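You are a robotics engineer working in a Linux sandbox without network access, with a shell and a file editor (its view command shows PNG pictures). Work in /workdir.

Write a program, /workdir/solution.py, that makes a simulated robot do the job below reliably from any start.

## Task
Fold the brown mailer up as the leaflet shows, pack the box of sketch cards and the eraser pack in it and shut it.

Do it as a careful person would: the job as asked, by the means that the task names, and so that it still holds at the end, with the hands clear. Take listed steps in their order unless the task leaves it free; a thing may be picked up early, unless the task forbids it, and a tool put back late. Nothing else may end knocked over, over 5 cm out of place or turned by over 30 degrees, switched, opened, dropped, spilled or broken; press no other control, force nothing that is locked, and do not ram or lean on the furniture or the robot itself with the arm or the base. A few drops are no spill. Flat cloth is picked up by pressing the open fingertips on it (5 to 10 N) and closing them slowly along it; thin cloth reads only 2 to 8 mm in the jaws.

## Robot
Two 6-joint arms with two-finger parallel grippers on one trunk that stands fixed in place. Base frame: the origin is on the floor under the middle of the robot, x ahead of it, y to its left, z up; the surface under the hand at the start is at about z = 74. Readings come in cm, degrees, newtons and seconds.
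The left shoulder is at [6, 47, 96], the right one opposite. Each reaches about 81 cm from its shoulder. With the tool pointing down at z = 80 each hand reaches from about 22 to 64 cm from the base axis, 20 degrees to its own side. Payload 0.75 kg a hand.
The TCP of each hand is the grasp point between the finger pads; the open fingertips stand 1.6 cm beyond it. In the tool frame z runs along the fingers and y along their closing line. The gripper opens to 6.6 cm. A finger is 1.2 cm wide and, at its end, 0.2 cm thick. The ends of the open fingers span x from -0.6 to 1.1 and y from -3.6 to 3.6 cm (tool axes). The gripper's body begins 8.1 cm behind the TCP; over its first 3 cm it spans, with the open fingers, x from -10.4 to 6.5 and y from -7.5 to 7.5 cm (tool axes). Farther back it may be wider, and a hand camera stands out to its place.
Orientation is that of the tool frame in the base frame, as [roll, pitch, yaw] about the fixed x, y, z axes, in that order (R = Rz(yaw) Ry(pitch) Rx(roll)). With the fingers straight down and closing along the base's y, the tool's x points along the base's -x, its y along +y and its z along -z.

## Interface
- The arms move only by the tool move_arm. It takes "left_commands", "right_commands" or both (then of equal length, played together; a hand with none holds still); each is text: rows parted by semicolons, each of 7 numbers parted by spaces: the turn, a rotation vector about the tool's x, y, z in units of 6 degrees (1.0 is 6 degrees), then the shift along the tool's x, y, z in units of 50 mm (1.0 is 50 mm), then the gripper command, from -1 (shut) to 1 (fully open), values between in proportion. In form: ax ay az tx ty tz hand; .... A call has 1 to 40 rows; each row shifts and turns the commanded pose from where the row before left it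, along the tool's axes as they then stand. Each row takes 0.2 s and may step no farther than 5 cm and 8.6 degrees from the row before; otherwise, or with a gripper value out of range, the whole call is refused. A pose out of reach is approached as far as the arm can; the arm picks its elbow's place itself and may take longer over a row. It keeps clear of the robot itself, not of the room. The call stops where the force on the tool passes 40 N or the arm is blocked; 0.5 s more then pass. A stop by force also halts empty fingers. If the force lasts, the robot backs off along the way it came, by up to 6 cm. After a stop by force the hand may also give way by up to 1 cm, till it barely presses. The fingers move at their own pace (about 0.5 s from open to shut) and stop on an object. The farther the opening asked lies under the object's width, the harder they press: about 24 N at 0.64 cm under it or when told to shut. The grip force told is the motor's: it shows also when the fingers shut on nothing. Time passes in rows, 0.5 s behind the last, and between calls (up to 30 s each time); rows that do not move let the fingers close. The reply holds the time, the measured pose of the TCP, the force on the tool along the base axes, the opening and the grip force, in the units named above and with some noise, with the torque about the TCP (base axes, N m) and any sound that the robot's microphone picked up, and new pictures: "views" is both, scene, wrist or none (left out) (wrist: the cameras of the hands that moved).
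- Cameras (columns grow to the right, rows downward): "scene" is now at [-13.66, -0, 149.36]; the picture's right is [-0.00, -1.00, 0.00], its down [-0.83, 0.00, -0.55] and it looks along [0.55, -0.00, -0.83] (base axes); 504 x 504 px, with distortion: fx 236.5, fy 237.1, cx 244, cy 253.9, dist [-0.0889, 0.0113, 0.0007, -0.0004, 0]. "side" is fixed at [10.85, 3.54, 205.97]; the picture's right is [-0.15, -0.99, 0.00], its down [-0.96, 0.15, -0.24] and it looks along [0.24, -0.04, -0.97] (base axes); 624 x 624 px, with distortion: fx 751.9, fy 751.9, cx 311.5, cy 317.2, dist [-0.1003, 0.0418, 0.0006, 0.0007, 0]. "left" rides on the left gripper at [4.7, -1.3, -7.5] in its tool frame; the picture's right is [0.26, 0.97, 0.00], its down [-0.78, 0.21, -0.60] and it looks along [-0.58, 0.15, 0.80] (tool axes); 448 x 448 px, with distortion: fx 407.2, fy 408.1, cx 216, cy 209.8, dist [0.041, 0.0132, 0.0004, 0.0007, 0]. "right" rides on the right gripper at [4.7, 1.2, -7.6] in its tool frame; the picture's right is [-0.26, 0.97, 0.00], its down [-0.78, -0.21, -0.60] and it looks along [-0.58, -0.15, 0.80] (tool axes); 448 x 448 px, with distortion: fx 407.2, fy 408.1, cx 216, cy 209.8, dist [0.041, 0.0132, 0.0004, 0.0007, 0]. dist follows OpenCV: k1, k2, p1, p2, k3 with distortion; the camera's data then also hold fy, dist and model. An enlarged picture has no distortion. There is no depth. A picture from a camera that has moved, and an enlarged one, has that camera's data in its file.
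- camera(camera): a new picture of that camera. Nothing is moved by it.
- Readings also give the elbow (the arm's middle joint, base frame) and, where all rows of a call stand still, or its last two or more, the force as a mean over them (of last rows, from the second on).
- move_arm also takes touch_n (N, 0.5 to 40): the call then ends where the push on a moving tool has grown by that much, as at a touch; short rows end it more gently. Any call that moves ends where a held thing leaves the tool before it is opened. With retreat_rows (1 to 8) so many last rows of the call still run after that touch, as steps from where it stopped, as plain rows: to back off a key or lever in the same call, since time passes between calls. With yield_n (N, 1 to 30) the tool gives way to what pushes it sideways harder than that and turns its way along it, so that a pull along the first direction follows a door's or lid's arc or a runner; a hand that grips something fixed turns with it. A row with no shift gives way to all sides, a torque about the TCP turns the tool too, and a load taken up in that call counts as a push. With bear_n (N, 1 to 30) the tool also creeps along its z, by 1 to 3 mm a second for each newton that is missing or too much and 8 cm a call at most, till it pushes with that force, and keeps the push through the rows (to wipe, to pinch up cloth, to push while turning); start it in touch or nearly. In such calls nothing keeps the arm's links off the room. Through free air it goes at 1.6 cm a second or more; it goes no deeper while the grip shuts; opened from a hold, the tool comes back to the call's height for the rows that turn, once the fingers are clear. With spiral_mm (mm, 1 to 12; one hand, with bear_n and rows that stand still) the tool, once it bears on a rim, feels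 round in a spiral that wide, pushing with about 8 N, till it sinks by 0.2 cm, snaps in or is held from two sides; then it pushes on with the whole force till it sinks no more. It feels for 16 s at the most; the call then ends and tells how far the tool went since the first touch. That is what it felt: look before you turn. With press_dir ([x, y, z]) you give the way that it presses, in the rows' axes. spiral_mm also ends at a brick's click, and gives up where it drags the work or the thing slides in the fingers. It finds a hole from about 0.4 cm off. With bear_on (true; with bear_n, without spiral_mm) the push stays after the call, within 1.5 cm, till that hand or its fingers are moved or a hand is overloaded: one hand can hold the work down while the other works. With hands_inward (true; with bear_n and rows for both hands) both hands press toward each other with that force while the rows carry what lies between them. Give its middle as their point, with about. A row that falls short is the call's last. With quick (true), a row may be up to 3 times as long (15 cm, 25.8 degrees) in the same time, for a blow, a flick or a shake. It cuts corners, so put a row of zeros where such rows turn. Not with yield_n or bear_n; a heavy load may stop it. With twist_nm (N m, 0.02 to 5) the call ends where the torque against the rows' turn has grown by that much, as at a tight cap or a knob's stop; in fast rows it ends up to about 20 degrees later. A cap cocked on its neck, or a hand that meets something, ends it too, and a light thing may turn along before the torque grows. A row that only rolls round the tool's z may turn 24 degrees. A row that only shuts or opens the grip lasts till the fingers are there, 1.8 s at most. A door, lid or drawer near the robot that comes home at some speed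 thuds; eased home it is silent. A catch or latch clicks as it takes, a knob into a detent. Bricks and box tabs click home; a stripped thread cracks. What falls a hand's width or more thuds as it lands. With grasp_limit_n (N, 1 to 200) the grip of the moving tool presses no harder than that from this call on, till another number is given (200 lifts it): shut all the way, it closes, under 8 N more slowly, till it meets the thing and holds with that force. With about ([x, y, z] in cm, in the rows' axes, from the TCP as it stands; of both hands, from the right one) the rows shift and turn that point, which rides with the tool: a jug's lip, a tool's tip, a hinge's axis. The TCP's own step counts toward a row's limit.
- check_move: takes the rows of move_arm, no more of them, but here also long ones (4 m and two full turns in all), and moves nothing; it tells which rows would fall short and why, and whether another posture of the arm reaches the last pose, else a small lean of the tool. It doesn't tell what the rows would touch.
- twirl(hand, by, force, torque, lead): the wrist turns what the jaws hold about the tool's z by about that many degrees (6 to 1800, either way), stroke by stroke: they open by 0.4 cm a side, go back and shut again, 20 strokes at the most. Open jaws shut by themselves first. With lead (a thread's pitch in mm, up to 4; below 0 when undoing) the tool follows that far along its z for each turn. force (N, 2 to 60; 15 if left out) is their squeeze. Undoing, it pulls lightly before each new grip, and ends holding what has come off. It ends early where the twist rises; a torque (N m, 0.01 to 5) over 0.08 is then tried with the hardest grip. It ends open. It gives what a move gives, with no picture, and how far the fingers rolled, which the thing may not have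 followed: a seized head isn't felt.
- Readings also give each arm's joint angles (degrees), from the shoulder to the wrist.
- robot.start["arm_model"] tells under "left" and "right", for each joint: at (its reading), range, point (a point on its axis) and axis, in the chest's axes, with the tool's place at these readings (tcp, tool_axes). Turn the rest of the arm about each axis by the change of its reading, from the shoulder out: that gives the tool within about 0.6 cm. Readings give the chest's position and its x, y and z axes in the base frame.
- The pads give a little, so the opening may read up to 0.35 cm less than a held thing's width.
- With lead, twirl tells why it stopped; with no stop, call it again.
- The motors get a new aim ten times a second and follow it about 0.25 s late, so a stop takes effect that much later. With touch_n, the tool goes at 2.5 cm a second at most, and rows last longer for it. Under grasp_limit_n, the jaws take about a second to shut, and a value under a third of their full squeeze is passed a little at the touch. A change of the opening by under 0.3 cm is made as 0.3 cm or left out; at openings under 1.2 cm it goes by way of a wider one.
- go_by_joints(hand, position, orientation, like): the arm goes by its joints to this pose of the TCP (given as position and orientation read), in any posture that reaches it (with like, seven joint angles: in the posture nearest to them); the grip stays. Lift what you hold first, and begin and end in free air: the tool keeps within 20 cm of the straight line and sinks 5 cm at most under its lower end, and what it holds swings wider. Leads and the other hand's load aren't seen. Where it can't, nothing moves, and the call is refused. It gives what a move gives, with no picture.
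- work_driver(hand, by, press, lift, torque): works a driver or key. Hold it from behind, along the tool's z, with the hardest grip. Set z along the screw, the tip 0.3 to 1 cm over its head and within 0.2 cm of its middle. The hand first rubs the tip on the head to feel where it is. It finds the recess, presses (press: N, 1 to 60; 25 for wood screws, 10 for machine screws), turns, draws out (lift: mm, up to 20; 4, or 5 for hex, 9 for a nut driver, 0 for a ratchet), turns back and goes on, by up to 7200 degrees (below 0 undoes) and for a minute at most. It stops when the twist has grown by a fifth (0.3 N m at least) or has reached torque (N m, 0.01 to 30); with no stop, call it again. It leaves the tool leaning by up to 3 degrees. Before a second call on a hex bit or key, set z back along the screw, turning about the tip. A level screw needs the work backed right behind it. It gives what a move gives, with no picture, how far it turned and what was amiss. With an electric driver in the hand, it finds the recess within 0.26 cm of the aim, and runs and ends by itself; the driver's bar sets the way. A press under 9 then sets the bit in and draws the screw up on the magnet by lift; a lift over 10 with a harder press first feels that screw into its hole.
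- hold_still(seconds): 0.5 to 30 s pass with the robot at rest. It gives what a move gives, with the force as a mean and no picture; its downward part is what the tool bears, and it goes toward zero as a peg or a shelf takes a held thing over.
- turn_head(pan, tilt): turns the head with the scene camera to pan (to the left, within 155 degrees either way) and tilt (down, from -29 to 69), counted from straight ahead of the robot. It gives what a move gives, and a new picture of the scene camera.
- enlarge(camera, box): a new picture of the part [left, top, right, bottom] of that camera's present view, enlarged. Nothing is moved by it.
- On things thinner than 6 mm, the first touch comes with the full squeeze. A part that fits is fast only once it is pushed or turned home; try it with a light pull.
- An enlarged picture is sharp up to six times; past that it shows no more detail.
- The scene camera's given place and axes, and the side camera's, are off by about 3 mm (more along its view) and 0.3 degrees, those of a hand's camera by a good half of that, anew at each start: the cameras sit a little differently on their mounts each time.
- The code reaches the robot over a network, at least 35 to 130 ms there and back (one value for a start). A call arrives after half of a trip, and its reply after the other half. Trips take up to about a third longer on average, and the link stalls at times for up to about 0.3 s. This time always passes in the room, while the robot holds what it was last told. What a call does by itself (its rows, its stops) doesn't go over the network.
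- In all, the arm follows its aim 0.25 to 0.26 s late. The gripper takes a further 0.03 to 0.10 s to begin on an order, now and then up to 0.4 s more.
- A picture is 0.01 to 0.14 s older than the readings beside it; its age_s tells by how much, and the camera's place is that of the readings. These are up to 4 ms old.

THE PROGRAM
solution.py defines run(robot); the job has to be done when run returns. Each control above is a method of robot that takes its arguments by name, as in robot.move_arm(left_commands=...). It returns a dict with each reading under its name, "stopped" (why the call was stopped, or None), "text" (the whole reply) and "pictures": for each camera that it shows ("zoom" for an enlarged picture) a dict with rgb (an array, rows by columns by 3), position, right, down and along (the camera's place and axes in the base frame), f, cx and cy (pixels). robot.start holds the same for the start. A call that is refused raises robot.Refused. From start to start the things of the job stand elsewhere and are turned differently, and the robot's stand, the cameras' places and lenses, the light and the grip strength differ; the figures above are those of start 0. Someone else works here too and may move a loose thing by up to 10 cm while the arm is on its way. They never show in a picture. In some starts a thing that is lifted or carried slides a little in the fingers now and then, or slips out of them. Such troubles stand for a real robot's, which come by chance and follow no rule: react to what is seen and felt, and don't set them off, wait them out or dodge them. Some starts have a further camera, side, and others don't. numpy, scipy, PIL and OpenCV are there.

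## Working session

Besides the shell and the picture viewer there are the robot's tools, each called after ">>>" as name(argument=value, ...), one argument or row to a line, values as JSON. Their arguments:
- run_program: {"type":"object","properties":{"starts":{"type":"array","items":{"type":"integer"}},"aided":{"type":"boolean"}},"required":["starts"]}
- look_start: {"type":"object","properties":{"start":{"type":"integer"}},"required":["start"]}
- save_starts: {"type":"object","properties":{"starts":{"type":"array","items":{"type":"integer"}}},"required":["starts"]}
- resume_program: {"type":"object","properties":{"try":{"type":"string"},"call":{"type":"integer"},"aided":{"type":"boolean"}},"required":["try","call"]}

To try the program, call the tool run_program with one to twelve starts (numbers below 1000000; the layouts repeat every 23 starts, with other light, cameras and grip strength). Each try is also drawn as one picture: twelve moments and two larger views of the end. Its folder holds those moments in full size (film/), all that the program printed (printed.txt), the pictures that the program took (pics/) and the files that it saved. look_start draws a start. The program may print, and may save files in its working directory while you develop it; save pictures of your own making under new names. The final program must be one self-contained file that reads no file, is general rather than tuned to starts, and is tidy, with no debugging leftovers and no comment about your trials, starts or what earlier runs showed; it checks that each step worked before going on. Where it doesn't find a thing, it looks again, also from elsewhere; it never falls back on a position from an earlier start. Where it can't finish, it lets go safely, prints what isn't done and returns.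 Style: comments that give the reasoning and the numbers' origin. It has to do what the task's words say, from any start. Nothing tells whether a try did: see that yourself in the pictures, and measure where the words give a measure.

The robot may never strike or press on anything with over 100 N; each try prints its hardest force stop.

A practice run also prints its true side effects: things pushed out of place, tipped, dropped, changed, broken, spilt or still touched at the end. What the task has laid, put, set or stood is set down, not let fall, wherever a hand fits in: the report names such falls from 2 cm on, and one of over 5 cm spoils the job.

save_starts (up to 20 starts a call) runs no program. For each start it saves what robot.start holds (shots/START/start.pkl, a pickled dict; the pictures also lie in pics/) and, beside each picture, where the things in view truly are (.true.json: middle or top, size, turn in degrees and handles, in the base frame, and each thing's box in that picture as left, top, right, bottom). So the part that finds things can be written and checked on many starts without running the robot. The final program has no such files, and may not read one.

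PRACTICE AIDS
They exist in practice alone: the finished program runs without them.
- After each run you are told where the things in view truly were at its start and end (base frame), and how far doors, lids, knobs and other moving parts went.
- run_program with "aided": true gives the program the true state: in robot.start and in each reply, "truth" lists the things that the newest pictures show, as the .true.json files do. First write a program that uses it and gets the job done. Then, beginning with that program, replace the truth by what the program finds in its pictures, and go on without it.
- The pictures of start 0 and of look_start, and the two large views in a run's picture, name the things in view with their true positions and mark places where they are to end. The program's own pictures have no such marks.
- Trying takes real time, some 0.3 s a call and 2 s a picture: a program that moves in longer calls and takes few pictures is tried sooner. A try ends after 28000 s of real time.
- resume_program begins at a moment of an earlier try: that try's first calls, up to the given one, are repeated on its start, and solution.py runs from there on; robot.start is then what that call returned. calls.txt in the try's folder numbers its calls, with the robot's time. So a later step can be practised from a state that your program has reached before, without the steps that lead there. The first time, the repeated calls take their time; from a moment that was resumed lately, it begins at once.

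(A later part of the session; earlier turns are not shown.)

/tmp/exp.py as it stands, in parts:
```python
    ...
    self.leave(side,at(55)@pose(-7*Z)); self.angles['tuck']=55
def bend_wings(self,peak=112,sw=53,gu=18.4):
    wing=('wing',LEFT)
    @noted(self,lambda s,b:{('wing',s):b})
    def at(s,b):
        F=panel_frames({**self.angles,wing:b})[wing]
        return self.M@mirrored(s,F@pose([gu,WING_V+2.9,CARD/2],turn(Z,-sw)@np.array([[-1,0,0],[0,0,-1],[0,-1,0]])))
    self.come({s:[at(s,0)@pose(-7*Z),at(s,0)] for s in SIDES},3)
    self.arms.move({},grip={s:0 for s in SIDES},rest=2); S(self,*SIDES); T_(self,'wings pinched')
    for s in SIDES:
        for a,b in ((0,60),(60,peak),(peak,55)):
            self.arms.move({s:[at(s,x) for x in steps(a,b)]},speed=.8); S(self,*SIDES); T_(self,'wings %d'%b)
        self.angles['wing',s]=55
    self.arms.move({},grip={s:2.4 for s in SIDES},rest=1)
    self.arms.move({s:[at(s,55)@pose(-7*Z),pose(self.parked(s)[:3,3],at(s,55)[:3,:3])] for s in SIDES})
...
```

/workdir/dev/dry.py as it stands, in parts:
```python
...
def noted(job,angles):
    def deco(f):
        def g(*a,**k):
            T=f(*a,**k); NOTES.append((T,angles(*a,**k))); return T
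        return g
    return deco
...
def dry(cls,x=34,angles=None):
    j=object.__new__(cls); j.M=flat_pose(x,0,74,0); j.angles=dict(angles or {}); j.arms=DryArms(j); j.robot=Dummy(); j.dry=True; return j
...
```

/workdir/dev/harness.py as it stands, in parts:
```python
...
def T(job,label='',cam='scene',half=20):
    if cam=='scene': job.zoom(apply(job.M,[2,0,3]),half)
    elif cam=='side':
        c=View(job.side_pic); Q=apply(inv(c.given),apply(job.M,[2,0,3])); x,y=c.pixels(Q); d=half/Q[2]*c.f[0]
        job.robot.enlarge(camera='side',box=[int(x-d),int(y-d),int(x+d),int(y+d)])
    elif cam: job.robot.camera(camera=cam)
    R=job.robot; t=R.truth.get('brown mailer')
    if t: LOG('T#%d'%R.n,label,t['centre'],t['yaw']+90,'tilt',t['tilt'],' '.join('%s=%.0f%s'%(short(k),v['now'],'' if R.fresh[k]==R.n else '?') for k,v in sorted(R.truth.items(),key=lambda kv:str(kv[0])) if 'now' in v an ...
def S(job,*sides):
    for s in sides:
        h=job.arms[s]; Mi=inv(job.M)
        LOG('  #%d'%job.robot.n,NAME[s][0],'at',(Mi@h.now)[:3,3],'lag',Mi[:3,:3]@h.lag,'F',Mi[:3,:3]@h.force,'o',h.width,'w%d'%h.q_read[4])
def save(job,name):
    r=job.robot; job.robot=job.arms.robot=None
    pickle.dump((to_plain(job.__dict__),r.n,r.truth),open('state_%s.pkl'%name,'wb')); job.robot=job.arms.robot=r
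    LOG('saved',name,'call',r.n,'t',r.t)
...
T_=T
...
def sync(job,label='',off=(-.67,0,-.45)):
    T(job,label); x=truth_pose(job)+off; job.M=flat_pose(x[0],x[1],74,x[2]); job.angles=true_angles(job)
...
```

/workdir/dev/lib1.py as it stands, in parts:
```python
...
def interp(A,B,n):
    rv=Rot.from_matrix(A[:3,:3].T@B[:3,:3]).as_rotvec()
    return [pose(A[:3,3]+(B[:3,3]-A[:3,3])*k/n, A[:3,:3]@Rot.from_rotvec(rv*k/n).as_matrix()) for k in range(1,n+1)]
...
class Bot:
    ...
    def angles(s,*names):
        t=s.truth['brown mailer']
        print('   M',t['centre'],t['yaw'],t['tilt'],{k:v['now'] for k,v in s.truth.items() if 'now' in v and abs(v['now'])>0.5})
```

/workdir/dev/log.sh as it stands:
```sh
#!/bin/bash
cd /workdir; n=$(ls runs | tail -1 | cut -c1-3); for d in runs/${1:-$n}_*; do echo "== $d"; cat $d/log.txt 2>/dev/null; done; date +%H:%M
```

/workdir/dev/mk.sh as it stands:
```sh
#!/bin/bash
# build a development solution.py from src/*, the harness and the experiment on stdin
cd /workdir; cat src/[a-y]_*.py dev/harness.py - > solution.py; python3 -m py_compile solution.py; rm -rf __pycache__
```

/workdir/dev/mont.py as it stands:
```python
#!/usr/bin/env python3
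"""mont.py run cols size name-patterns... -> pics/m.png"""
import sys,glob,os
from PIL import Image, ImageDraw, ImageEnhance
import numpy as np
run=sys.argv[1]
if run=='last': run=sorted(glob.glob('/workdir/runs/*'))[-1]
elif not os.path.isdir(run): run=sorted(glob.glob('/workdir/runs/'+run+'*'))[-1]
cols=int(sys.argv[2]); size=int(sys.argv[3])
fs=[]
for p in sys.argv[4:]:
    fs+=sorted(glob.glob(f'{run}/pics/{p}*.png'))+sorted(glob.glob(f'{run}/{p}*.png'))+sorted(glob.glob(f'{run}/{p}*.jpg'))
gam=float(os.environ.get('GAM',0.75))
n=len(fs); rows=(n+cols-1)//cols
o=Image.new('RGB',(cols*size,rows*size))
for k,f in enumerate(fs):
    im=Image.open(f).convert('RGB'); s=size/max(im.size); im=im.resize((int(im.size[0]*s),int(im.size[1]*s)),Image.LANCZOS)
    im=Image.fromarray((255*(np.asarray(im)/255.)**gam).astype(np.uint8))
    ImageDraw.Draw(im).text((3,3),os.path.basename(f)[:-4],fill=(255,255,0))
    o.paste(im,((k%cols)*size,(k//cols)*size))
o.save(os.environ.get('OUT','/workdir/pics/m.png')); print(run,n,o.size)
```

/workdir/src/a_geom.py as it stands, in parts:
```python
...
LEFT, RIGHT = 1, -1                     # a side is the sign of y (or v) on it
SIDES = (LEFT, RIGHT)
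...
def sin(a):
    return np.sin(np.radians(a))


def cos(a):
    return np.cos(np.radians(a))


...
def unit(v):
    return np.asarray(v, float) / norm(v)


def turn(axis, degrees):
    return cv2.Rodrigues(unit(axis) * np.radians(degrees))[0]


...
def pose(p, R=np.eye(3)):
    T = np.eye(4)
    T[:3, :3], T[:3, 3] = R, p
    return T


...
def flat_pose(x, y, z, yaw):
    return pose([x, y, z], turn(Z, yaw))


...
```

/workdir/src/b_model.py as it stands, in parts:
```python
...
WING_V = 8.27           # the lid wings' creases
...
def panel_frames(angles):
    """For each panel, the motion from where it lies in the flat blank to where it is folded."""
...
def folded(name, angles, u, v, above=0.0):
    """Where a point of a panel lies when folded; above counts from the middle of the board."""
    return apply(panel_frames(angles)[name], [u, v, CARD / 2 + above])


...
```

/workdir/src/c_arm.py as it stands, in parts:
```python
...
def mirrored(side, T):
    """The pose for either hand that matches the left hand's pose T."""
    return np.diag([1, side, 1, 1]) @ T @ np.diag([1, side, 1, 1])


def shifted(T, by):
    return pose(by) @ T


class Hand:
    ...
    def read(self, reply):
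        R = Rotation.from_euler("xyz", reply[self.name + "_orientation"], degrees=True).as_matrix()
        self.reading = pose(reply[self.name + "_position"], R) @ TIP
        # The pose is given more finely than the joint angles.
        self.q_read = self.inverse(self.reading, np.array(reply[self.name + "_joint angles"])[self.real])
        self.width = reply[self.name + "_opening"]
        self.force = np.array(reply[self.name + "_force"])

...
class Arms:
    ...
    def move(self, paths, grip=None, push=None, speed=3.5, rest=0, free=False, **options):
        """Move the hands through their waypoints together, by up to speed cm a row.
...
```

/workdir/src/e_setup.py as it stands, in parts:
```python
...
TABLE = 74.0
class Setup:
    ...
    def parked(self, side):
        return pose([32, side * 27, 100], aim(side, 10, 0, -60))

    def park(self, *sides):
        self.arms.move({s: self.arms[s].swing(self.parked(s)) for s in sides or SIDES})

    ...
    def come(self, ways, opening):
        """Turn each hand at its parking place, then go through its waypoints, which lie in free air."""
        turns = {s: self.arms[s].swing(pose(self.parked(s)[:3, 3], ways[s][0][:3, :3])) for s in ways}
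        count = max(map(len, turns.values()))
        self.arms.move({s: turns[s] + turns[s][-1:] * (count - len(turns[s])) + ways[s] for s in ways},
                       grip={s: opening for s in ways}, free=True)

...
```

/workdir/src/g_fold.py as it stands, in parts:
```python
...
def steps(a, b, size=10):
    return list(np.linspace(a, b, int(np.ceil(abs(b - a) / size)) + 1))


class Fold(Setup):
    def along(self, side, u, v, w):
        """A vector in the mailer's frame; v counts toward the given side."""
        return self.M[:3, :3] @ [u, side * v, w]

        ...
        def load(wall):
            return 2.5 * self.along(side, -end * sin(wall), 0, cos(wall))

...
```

View /workdir/pics/m.png

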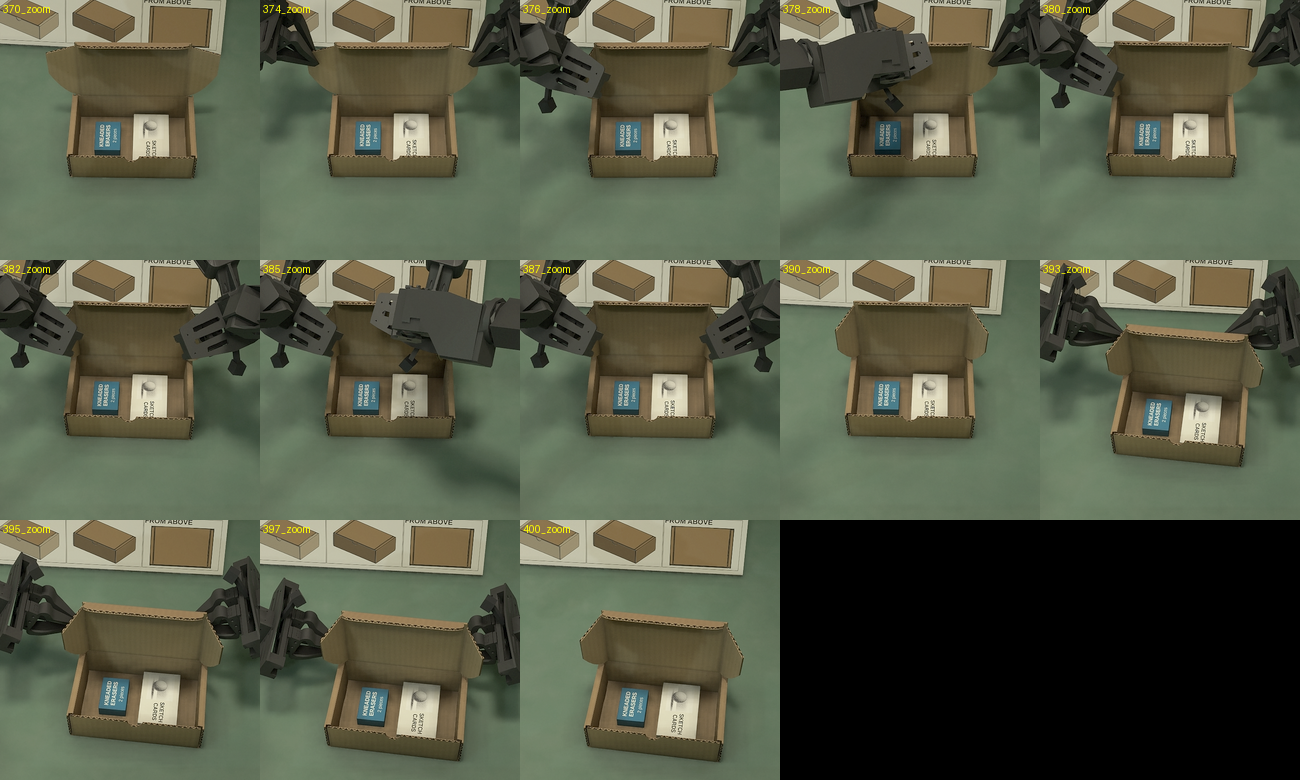

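```bash
cd /workdir && python3 - <<'EOF'
s=open('/tmp/exp.py').read()
a=s.index('def bend_wings')
s=s[:a]+'''def wings_in(self,low=38,sw=53,gu=18.4,top=85):
    wing=('wing',LEFT)
    @noted(self,lambda s,b,l=0:{('wing',s):b,'lid':l})
    def at(s,b,l=0):
        tip=folded(wing,{**self.angles,'lid':l,wing:b},gu,WING_V+2.9)
        F=panel_frames({**self.angles,'lid':l,wing:min(b,top)})[wing]
        return self.M@mirrored(s,pose(tip,F[:3,:3]@turn(Z,-sw-.3*l)@np.array([[-1,0,0],[0,0,-1],[0,-1,0]])))
    self.come({s:[at(s,0)@pose(-7*Z),at(s,0)] for s in SIDES},3)
    self.arms.move({},grip={s:0 for s in SIDES},rest=2); S(self,*SIDES); T_(self,'wings pinched')
    for part in ([(b,0) for b in steps(0,91)],[(91,l) for l in steps(0,20)],[(91,l) for l in steps(20,low)]):
        self.arms.move({s:[at(s,*p) for p in part] for s in SIDES},speed=.6); S(self,*SIDES); T_(self,'wings %s'%(part[-1],))
    self.arms.move({},grip={s:1.6 for s in SIDES},rest=1); S(self,*SIDES); T_(self,'open')
    self.arms.move({s:[at(s,91,low)@pose(-4*Z),shifted(at(s,91,low)@pose(-5*Z),self.along(s,0,6,2)),pose(self.parked(s)[:3,3],at(s,91,low)[:3,:3])] for s in SIDES})
    self.angles['lid']=30
    for s in SIDES: self.angles['wing',s]=88
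'''
open('/tmp/exp.py','w').write(s)
EOF
(cat /tmp/exp.py; cat <<'EOF'
ang={'front':90,'back':89,'tuck':52}
for s in SIDES: ang.update({('front ear',s):90,('back ear',s):90,('outer',s):90,('rim',s):80,('inner',s):99})
for x in (42.7,):
  j=dry(Fold,x,ang); wings_in(j); j.park()
EOF
) | dev/dry.py | sed -E 's/[lr]:Wg[lr]\/f=-0.0@[0-9]+//g' | grep -v '\] *$' | sed -E 's/ r:[^ ]+//g'
```

```text
wings_in:31 [20] l:Wgl/f=-0.2@19 HH/rail/rail=2.2@19
wings_in:31 [7] l:Wgl/f=-0.2@2 HH/rail/rail=2.0@6 l:tuck/f=-0.1@2
wings_in:31 [7] l:Wgl/f=-0.2@2 HH/rail/rail=1.9@4 l:tuck/f=-0.7@2
wings_in:32 [2] l:tuck/f=-0.4@0 HH/rail/rail=1.9@0
wings_in:33 [10] HH/rail/rail=2.0@0
```

```bash
cd /workdir && sed -i 's/-sw-.3\*l/-sw-.15*l/' /tmp/exp.py; (cat /tmp/exp.py; cat <<'EOF'
ang={'front':90,'back':89,'tuck':52}
for s in SIDES: ang.update({('front ear',s):90,('back ear',s):90,('outer',s):90,('rim',s):80,('inner',s):99})
for x in (42.7,):
  j=dry(Fold,x,ang); wings_in(j); j.park()
EOF
) | dev/dry.py | sed -E 's/[lr]:Wg[lr]\/f=-0.0@[0-9]+//g' | grep -v '\] *$' | sed -E 's/ r:[^ ]+//g'
(cat /tmp/exp.py; cat <<'EOF'
def run(robot):
    j=load(robot,Fold,'041','flap')
    wings_in(j); sync(j,'wings'); T(j,'',cam='side'); save(j,'wings')
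EOF
) | dev/mk.sh
```

```text
wings_in:31 [20] l:Wgl/f=-0.2@19 HH/rail/rail=2.2@19
wings_in:31 [7] l:Wgl/f=-0.2@2 HH/rail/rail=2.1@2 l:tuck/f=0.0@2
wings_in:31 [7] l:Wgl/f=-0.2@2 HH/rail/rail=2.0@4 l:tuck/f=-0.2@2
wings_in:32 [2] HH/rail/rail=2.0@0
wings_in:33 [10] HH/rail/rail=2.2@0
```

>>> resume_program(
  try="041_start2",
  call=305,
  aided=true,
)

```text
start 2: the program ran to its end; ended at 764 s after 15 calls; force stops 0; side effects: none; picture: runs/043_start2/film.png
truly, at the start (base frame, cm): brown mailer middle [36.1, 1.2, 74.1], turned -97.0 degrees; box of sketch cards middle [46.7, -21.0, 74.9], turned 114.0 degrees; brown mailer inside top [36.5, 1.1, 74.3], turned -97.0 degrees; eraser pack middle [49.8, 29.0, 74.9], turned 160.0 degrees; brown mailer right wall top middle [34.3, -13.7, 74.1], turned to 0.0 degrees (shut 90.0, open 0.0); brown mailer right outer wall middle [34.7, -10.7, 74.1], turned to -0.0 degrees (shut 90.0, open 0.0); brown mailer right inner wall middle [34.0, -16.6, 74.1], turned to 0.0 degrees (shut 90.0, open 0.0); brown mailer right front ear middle [26.3, -9.3, 74.1], turned to -0.0 degrees (shut 90.0, open 0.0); brown mailer right back ear middle [43.1, -11.3, 74.1], turned to 0.0 degrees (shut 90.0, open 0.0); brown mailer left front ear middle [29.1, 13.7, 74.1], turned to -0.0 degrees (shut 90.0, open 0.0); brown mailer left outer wall middle [37.5, 13.1, 74.1], turned to -0.0 degrees (shut 90.0, open 0.0); brown mailer left wall top middle [37.9, 16.1, 74.1], turned to 0.0 degrees (shut 90.0, open 0.0); brown mailer front wall middle [27.6, 2.2, 74.1], turned to 0.0 degrees (shut 90.0, open 0.0); brown mailer left inner wall middle [38.2, 19.0, 74.1], turned to 0.0 degrees (shut 90.0, open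 0.0); brown mailer back wall middle [44.6, 0.2, 74.1], turned to -0.0 degrees (shut 90.0, open 0.0); brown mailer right lid wing middle [51.9, -10.9, 74.1], turned to 0.0 degrees (shut 90.0, open 0.0)
truly, at the end (base frame, cm): brown mailer middle [42.7, -0.2, 74.1], turned -90.0 degrees; box of sketch cards middle [43.1, -3.1, 75.2], turned 180.0 degrees; brown mailer inside top [43.1, -0.1, 74.3], turned -90.0 degrees; eraser pack middle [43.2, 3.7, 75.2], turned 1.0 degrees; brown mailer right lid wing middle [45.9, -9.6, 84.9], turned to 48.5 degrees (shut 90.0, open 0.0); brown mailer left lid wing middle [45.8, 9.4, 84.9], turned to 46.9 degrees (shut 90.0, open 0.0); brown mailer right wall top middle [42.8, -9.2, 79.5], turned to 80.6 degrees (shut 90.0, open 0.0); brown mailer left wall top middle [42.6, 8.9, 79.5], turned to 80.2 degrees (shut 90.0, open 0.0); brown mailer tuck flap middle [44.0, -0.1, 91.7], turned to 52.0 degrees (shut 90.0, open 0.0); brown mailer right front ear middle [39.5, -9.2, 76.7], turned to 89.5 degrees (shut 90.0, open 0.0); brown mailer right outer wall middle [42.8, -9.5, 76.8], turned to 89.6 degrees (shut 90.0, open 0.0); board clip middle [45.8, 44.5, 77.9], turned -90.0 degrees; brown mailer right inner wall middle [42.8, -8.8, 77.0], turned to 98.5 degrees (shut 90.0, open 0.0); brown mailer left outer wall middle [42.6, 9.2, 76.8], turned to 89.6 degrees (shut 90.0, open 0.0); brown mailer left inner wall middle [42.6, 8.5, 77.0], turned to 98.9 degrees (shut 90.0, open 0.0); stump cup middle [34.0, 51.0, 77.0], turned -80.0 degrees
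truly, parts that move: brown mailer right wall top turns from 90 (shut) to 0 (open) degrees: 0 at the start, 0 to 80.6 on the way, 80.6 at the end; brown mailer right outer wall turns from 90 (shut) to 0 (open) degrees: -0 at the start, -0 to 89.6 on the way, 89.6 at the end; brown mailer right inner wall turns from 90 (shut) to 0 (open) degrees: 0 at the start, 0 to 98.5 on the way, 98.5 at the end; brown mailer right front ear turns from 90 (shut) to 0 (open) degrees: -0 at the start, -0 to 89.5 on the way, 89.5 at the end; brown mailer right back ear turns from 90 (shut) to 0 (open) degrees: 0 at the start, 0 to 0 on the way, 0 at the end; brown mailer left front ear turns from 90 (shut) to 0 (open) degrees: -0 at the start, -0 to 89.5 on the way, 89.5 at the end; brown mailer left outer wall turns from 90 (shut) to 0 (open) degrees: -0 at the start, -0 to 89.6 on the way, 89.6 at the end; brown mailer left wall top turns from 90 (shut) to 0 (open) degrees: 0 at the start, 0 to 80.2 on the way, 80.2 at the end
```

```bash
cd /workdir && dev/log.sh | sed -E 's/ (BE|FE|In|Ou|Rm)[lr]=[0-9]+\??//g' | cut -c1-220; python3 dev/mont.py last 4 300 '[0-9]*'
```

```text
== runs/043_start2
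  #308 l at [ 5.76 11.18 12.4 ] lag [ 0.14 -0.01  0.22] F [-4.45  1.99  1.3 ] o 0.21 w51
  #308 r at [  5.96 -11.14  12.62] lag [-0.06 -0.03  0.  ] F [-2.52 -3.16  0.9 ] o 0.21 w46
T#309 wings pinched [42.6, 0.0, 74.2] 0.0 tilt 0 Wgr=1 Wgl=-1 back=90? front=90? tuck=52
  #310 l at [ 3.05  8.49 12.53] lag [-0.05 -0.27  0.1 ] F [-2.52  4.74 -0.5 ] o 0.21 w39
  #310 r at [ 3.07 -8.34 12.69] lag [-0.07  0.12 -0.07] F [-2.99 -4.37  0.8 ] o 0.21 w40
T#311 wings (np.float64(91.0), 0) [42.8, -0.1, 74.2] 0.0 tilt 0 Wgr=86 Wgl=84 back=90? front=90? lid=-1 tuck=52
  #312 l at [ 1.06  8.36 11.37] lag [-0.35 -0.14 -0.17] F [0.99 0.32 2.3 ] o 0.21 w42
  #312 r at [ 1.02 -8.33 11.45] lag [-0.3   0.11 -0.25] F [ 0.72 -0.88  3.8 ] o 0.21 w44
T#313 wings (91, np.float64(20.0)) [42.9, -0.1, 74.1] 0.0 tilt 0 Wgr=87 Wgl=84 back=90? front=90 lid=15 tuck=52
  #314 l at [-0.36  8.27  9.87] lag [-0.46 -0.05 -0.56] F [-0.72  0.68  4.8 ] o 0.21 w56
  #314 r at [-0.4  -8.33  9.83] lag [-0.42  0.11 -0.51] F [-0.24 -2.51  5.6 ] o 0.21 w56
T#315 wings (91, np.float64(38.0)) [42.9, -0.1, 74.1] 0.0 tilt 0 Wgr=87 Wgl=85 back=90? front=90 lid=31 tuck=52
  #316 l at [-0.5   8.32  9.5 ] lag [-0.31 -0.1  -0.19] F [0.09 0.6  2.2 ] o 1.61 w56
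  #316 r at [-0.47 -8.33  9.57] lag [-0.34  0.11 -0.26] F [0.7  0.12 2.1 ] o 1.61 w56
T#317 open [42.9, -0.1, 74.1] 0.0 tilt 0 Wgr=80 Wgl=77 back=90? front=90 lid=22 tuck=52
T#319 wings [42.7, -0.2, 74.1] 0.0 tilt 0 Wgr=48 Wgl=47 back=90? front=90? lid=22? tuck=52
T#320  [42.7, -0.2, 74.1] 0.0 tilt 0 Wgr=48 Wgl=47 back=90? front=90? lid=22? tuck=52
saved wings call 320 t 763.4
06:04
/workdir/runs/043_start2 8 (1200, 600)
```

View /workdir/pics/m.png

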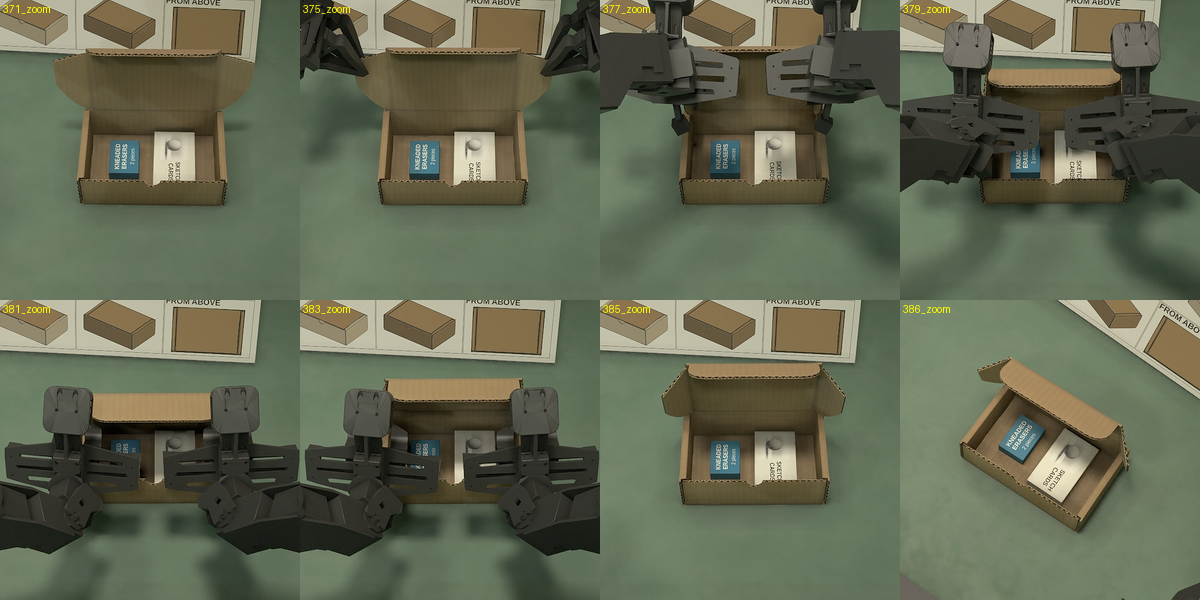

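```bash
cd /workdir && python3 - <<'EOF'
s=open('/tmp/exp.py').read()
a=s.index('def wings_in')
s=s[:a]+'''def wings_in(self,low=58,sw=53,gu=18.7,top=85,x=45.5):
    wing=('wing',LEFT); M0=self.M; M1=flat_pose(x,0,TABLE,0)
    @noted(self,lambda s,b,l=0:{('wing',s):b,'lid':l})
    def at(s,b,l=0):
        tip=folded(wing,{**self.angles,'lid':l,wing:b},gu,WING_V+3.0)
        F=panel_frames({**self.angles,'lid':l,wing:min(b,top)})[wing]
        return self.M@mirrored(s,pose(tip,F[:3,:3]@turn(Z,-sw-.25*l)@np.array([[-1,0,0],[0,0,-1],[0,-1,0]])))
    self.come({s:[at(s,0)@pose(-7*Z),at(s,0)] for s in SIDES},3)
    self.arms.move({},grip={s:0 for s in SIDES},rest=2); S(self,*SIDES); T_(self,'wings pinched')
    self.M=M1; self.arms.move({s:at(s,0) for s in SIDES},speed=.6)
    for part in ([(b,0) for b in steps(0,92)],[(92,l) for l in steps(0,35)],[(92,l) for l in steps(35,low)]):
        self.arms.move({s:[at(s,*p) for p in part] for s in SIDES},push={s:[-np.interp(p[1],(0,20,50),(0,2,4))*unit([cos(p[1]+22),0,sin(p[1]+22)]) for p in part] for s in SIDES},speed=.6); S(self,*SIDES); T_(self,'wings %s'%(part[-1],))
    self.robot.hold_still(seconds=8)
    self.arms.move({},push={s:0*Z for s in SIDES}); S(self,*SIDES); T_(self,'slack')
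    self.arms.move({},grip={s:1.6 for s in SIDES},rest=1); S(self,*SIDES); T_(self,'open')
    self.arms.move({s:[at(s,92,low)@pose(-4*Z),shifted(at(s,92,low)@pose(-5*Z),self.along(s,0,6,2)),pose(self.parked(s)[:3,3],at(s,92,low)[:3,:3])] for s in SIDES})
    self.angles['lid']=50
    for s in SIDES: self.angles['wing',s]=88
'''
open('/tmp/exp.py','w').write(s)
EOF
(cat /tmp/exp.py; cat <<'EOF'
ang={'front':90,'back':89,'tuck':52}
for s in SIDES: ang.update({('front ear',s):90,('back ear',s):90,('outer',s):90,('rim',s):80,('inner',s):99})
for x in (42.7,):
  j=dry(Fold,x,ang); wings_in(j); j.park()
EOF
) | dev/dry.py | sed -E 's/[lr]:Wg[lr]\/f=-0.0@[0-9]+//g' | grep -v '\] *$' | sed -E 's/ r:[^ ]+//g'
```

```text
wings_in:30 [5] l:Wgl/f=-0.1@2
wings_in:32 [20] l:Wgl/f=-0.2@19 HH/rail/rail=2.0@19
wings_in:32 [13] l:Wgl/f=-0.2@2 HH/rail/rail=1.8@12 l:tuck/f=-0.4@8
wings_in:32 [7] l:tuck/f=-0.7@6 l:Wgl/f=-0.2@6 HH/rail/rail=1.7@4 l:plate/wrist=1.0@6
wings_in:34 [1] l:tuck/f=-0.7@0 l:Wgl/f=-0.2@0 l:plate/wrist=1.0@0 HH/rail/rail=1.7@0
wings_in:35 [2] l:tuck/f=-0.7@0 l:plate/wrist=1.0@0 HH/rail/rail=1.7@0
wings_in:36 [11] l:plate/wrist=-0.2@0 HH/rail/rail=1.8@0
```

```bash
cd /workdir && sed -i 's/x=45.5):/x=47):/; s/at(s,92,low)@pose(-4\*Z),shifted(at(s,92,low)@pose(-5\*Z),self.along(s,0,6,2))/at(s,92,low)@pose(-3.5*Z),shifted(at(s,92,low)@pose(-3.5*Z),self.along(s,0,6,2))/' /tmp/exp.py; (cat /tmp/exp.py; cat <<'EOF'
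ang={'front':90,'back':89,'tuck':52}
for s in SIDES: ang.update({('front ear',s):90,('back ear',s):90,('outer',s):90,('rim',s):80,('inner',s):99})
for x in (42.7,):
  j=dry(Fold,x,ang); wings_in(j); j.park()
EOF
) | dev/dry.py | sed -E 's/[lr]:Wg[lr]\/f=-0.0@[0-9]+//g' | grep -v '\] *$' | sed -E 's/ r:[^ ]+//g'
(cat /tmp/exp.py; cat <<'EOF'
def run(robot):
    j=load(robot,Fold,'041','flap')
    wings_in(j); sync(j,'wings'); T(j,'',cam='side'); save(j,'wings')
EOF
) | dev/mk.sh
```

```text
wings_in:30 [8] l:Wgl/f=-0.5@6
wings_in:32 [20] l:Wgl/f=-0.2@19 HH/rail/rail=2.0@19
wings_in:32 [13] l:Wgl/f=-0.2@2 HH/rail/rail=1.8@12 l:tuck/f=-0.4@8
wings_in:32 [7] l:tuck/f=-0.7@6 l:Wgl/f=-0.2@6 HH/rail/rail=1.7@4
wings_in:34 [1] l:tuck/f=-0.7@0 l:Wgl/f=-0.2@0 HH/rail/rail=1.7@0
wings_in:35 [2] l:tuck/f=-0.7@0 HH/rail/rail=1.7@0
wings_in:36 [10] l:plate/wrist=0.1@0 HH/rail/rail=1.9@0
```

>>> resume_program(
  try="041_start2",
  call=305,
  aided=true,
)

```text
start 2: the program ran to its end; ended at 777 s after 19 calls; force stops 0; side effects: none; picture: runs/044_start2/film.png
truly, at the start (base frame, cm): brown mailer middle [36.1, 1.2, 74.1], turned -97.0 degrees; box of sketch cards middle [46.7, -21.0, 74.9], turned 114.0 degrees; brown mailer inside top [36.5, 1.1, 74.3], turned -97.0 degrees; eraser pack middle [49.8, 29.0, 74.9], turned 160.0 degrees; brown mailer right wall top middle [34.3, -13.7, 74.1], turned to 0.0 degrees (shut 90.0, open 0.0); brown mailer right outer wall middle [34.7, -10.7, 74.1], turned to -0.0 degrees (shut 90.0, open 0.0); brown mailer right inner wall middle [34.0, -16.6, 74.1], turned to 0.0 degrees (shut 90.0, open 0.0); brown mailer right front ear middle [26.3, -9.3, 74.1], turned to -0.0 degrees (shut 90.0, open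 0.0); brown mailer right back ear middle [43.1, -11.3, 74.1], turned to 0.0 degrees (shut 90.0, open 0.0); brown mailer left front ear middle [29.1, 13.7, 74.1], turned to -0.0 degrees (shut 90.0, open 0.0); brown mailer left outer wall middle [37.5, 13.1, 74.1], turned to -0.0 degrees (shut 90.0, open 0.0); brown mailer left wall top middle [37.9, 16.1, 74.1], turned to 0.0 degrees (shut 90.0, open 0.0); brown mailer front wall middle [27.6, 2.2, 74.1], turned to 0.0 degrees (shut 90.0, open 0.0); brown mailer left inner wall middle [38.2, 19.0, 74.1], turned to 0.0 degrees (shut 90.0, open 0.0); brown mailer back wall middle [44.6, 0.2, 74.1], turned to -0.0 degrees (shut 90.0, open 0.0); brown mailer right lid wing middle [51.9, -10.9, 74.1], turned to 0.0 degrees (shut 90.0, open 0.0)
truly, at the end (base frame, cm): brown mailer middle [47.8, 0.0, 74.1], turned -89.0 degrees; box of sketch cards middle [48.0, -2.9, 75.2], turned -180.0 degrees; brown mailer inside top [48.2, 0.0, 74.3], turned -89.0 degrees; eraser pack middle [48.1, 3.9, 75.2], turned 1.0 degrees; brown mailer left lid wing middle [49.1, 8.6, 83.8], turned to 77.5 degrees (shut 90.0, open 0.0); brown mailer right lid wing middle [49.5, -8.6, 83.8], turned to 77.5 degrees (shut 90.0, open 0.0); board clip middle [45.8, 44.5, 77.9], turned -90.0 degrees; brown mailer left wall top middle [47.7, 9.0, 79.5], turned to 80.2 degrees (shut 90.0, open 0.0); brown mailer right wall top middle [48.0, -9.0, 79.5], turned to 80.6 degrees (shut 90.0, open 0.0); brown mailer tuck flap middle [46.2, 0.0, 90.4], turned to 44.4 degrees (shut 90.0, open 0.0); brown mailer right front ear middle [44.7, -9.1, 76.7], turned to 89.5 degrees (shut 90.0, open 0.0); stump cup middle [34.0, 51.0, 77.0], turned -80.0 degrees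; brown mailer left outer wall middle [47.7, 9.4, 76.8], turned to 89.5 degrees (shut 90.0, open 0.0); brown mailer right outer wall middle [48.0, -9.4, 76.8], turned to 89.5 degrees (shut 90.0, open 0.0); brown mailer left inner wall middle [47.7, 8.6, 77.0], turned to 98.9 degrees (shut 90.0, open 0.0); brown mailer right inner wall middle [48.0, -8.6, 77.0], turned to 98.5 degrees (shut 90.0, open 0.0)
truly, parts that move: brown mailer right wall top turns from 90 (shut) to 0 (open) degrees: 0 at the start, 0 to 80.6 on the way, 80.6 at the end; brown mailer right outer wall turns from 90 (shut) to 0 (open) degrees: -0 at the start, -0 to 89.6 on the way, 89.5 at the end; brown mailer right inner wall turns from 90 (shut) to 0 (open) degrees: 0 at the start, 0 to 98.5 on the way, 98.5 at the end; brown mailer right front ear turns from 90 (shut) to 0 (open) degrees: -0 at the start, -0 to 89.5 on the way, 89.5 at the end; brown mailer right back ear turns from 90 (shut) to 0 (open) degrees: 0 at the start, 0 to 0 on the way, 0 at the end; brown mailer left front ear turns from 90 (shut) to 0 (open) degrees: -0 at the start, -0 to 89.5 on the way, 89.5 at the end; brown mailer left outer wall turns from 90 (shut) to 0 (open) degrees: -0 at the start, -0 to 89.6 on the way, 89.5 at the end; brown mailer left wall top turns from 90 (shut) to 0 (open) degrees: 0 at the start, 0 to 80.2 on the way, 80.2 at the end
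```

```bash
cd /workdir && dev/log.sh | sed -E 's/ (BE|FE|In|Ou|Rm)[lr]=[0-9]+\??//g' | cut -c1-220; python3 dev/mont.py last 5 260 '[0-9]*'
```

```text
== runs/044_start2
  #308 l at [ 5.81 11.22 12.77] lag [0.09 0.05 0.16] F [-3.24  1.52  1.5 ] o 0.21 w51
  #308 r at [  5.87 -11.23  12.87] lag [ 0.03 -0.04  0.05] F [-5.22 -3.53  1.  ] o 0.21 w47
T#309 wings pinched [42.6, 0.0, 74.1] -1.0 tilt 0 Wgl=-1 back=90? front=90? tuck=52
  #311 l at [ 3.07  8.45 12.87] lag [-0.17 -0.29  0.05] F [-4.3  6.1 -0.1] o 0.21 w41
  #311 r at [ 3.02 -8.37 12.92] lag [-0.12  0.2   0.  ] F [-4.  -5.2  0.4] o 0.21 w40
T#312 wings (np.float64(92.0), 0) [47.8, -0.1, 74.1] 2.0 tilt 0 Wgr=86 Wgl=84 back=90? front=90? tuck=52
  #313 l at [-0.88  8.16 10.13] lag [ 0.02  0.01 -0.28] F [-1.2  0.8  7.9] o 0.21 w47
  #313 r at [-0.81 -8.32  9.97] lag [-0.05  0.16 -0.13] F [-0.6 -2.   7.7] o 0.21 w46
T#314 wings (92, np.float64(35.0)) [47.6, -0.2, 74.1] 2.0 tilt 0 Wgr=88 Wgl=85 back=90? front=90 lid=30 tuck=52
  #315 l at [-2.08  8.08  7.08] lag [ 0.03  0.09 -0.22] F [-2.3  3.4  8.7] o 0.23 w66
  #315 r at [-2.06 -8.41  6.79] lag [0.01 0.24 0.07] F [-3.3 -5.   7.7] o 0.21 w65
T#316 wings (92, np.float64(58.0)) [47.7, -0.1, 74.1] 2.0 tilt 0 Wgr=88 Wgl=88 back=90? front=90 lid=55 tuck=45
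  #318 l at [-1.89  8.14  6.99] lag [-0.16  0.03 -0.14] F [-1.7  5.4  3.9] o 0.21 w66
  #318 r at [-2.01 -8.33  6.75] lag [-0.04  0.16  0.1 ] F [-2.3 -6.5  1.7] o 0.21 w65
T#319 slack [47.8, -0.1, 74.2] 1.0 tilt 0 Wgr=88 Wgl=88 back=90? front=90 lid=55 tuck=44
  #320 l at [-1.93  7.91  7.06] lag [-0.12  0.25 -0.2 ] F [-1.5  3.2  2.2] o 1.61 w66
  #320 r at [-1.96 -8.1   6.81] lag [-0.09 -0.07  0.05] F [-1.5 -2.1  1.9] o 1.61 w65
T#321 open [47.8, 0.0, 74.1] 1.0 tilt 0 Wgr=78 Wgl=78 back=90? front=90 lid=27 tuck=44
T#323 wings [47.8, 0.0, 74.1] 1.0 tilt 0 Wgr=78 Wgl=78 back=90? front=90? lid=27? tuck=44
T#324  [47.8, 0.0, 74.1] 1.0 tilt 0 Wgr=78 Wgl=78 back=90? front=90? lid=27? tuck=44
saved wings call 324 t 776.7
06:07
/workdir/runs/044_start2 9 (1300, 520)
```

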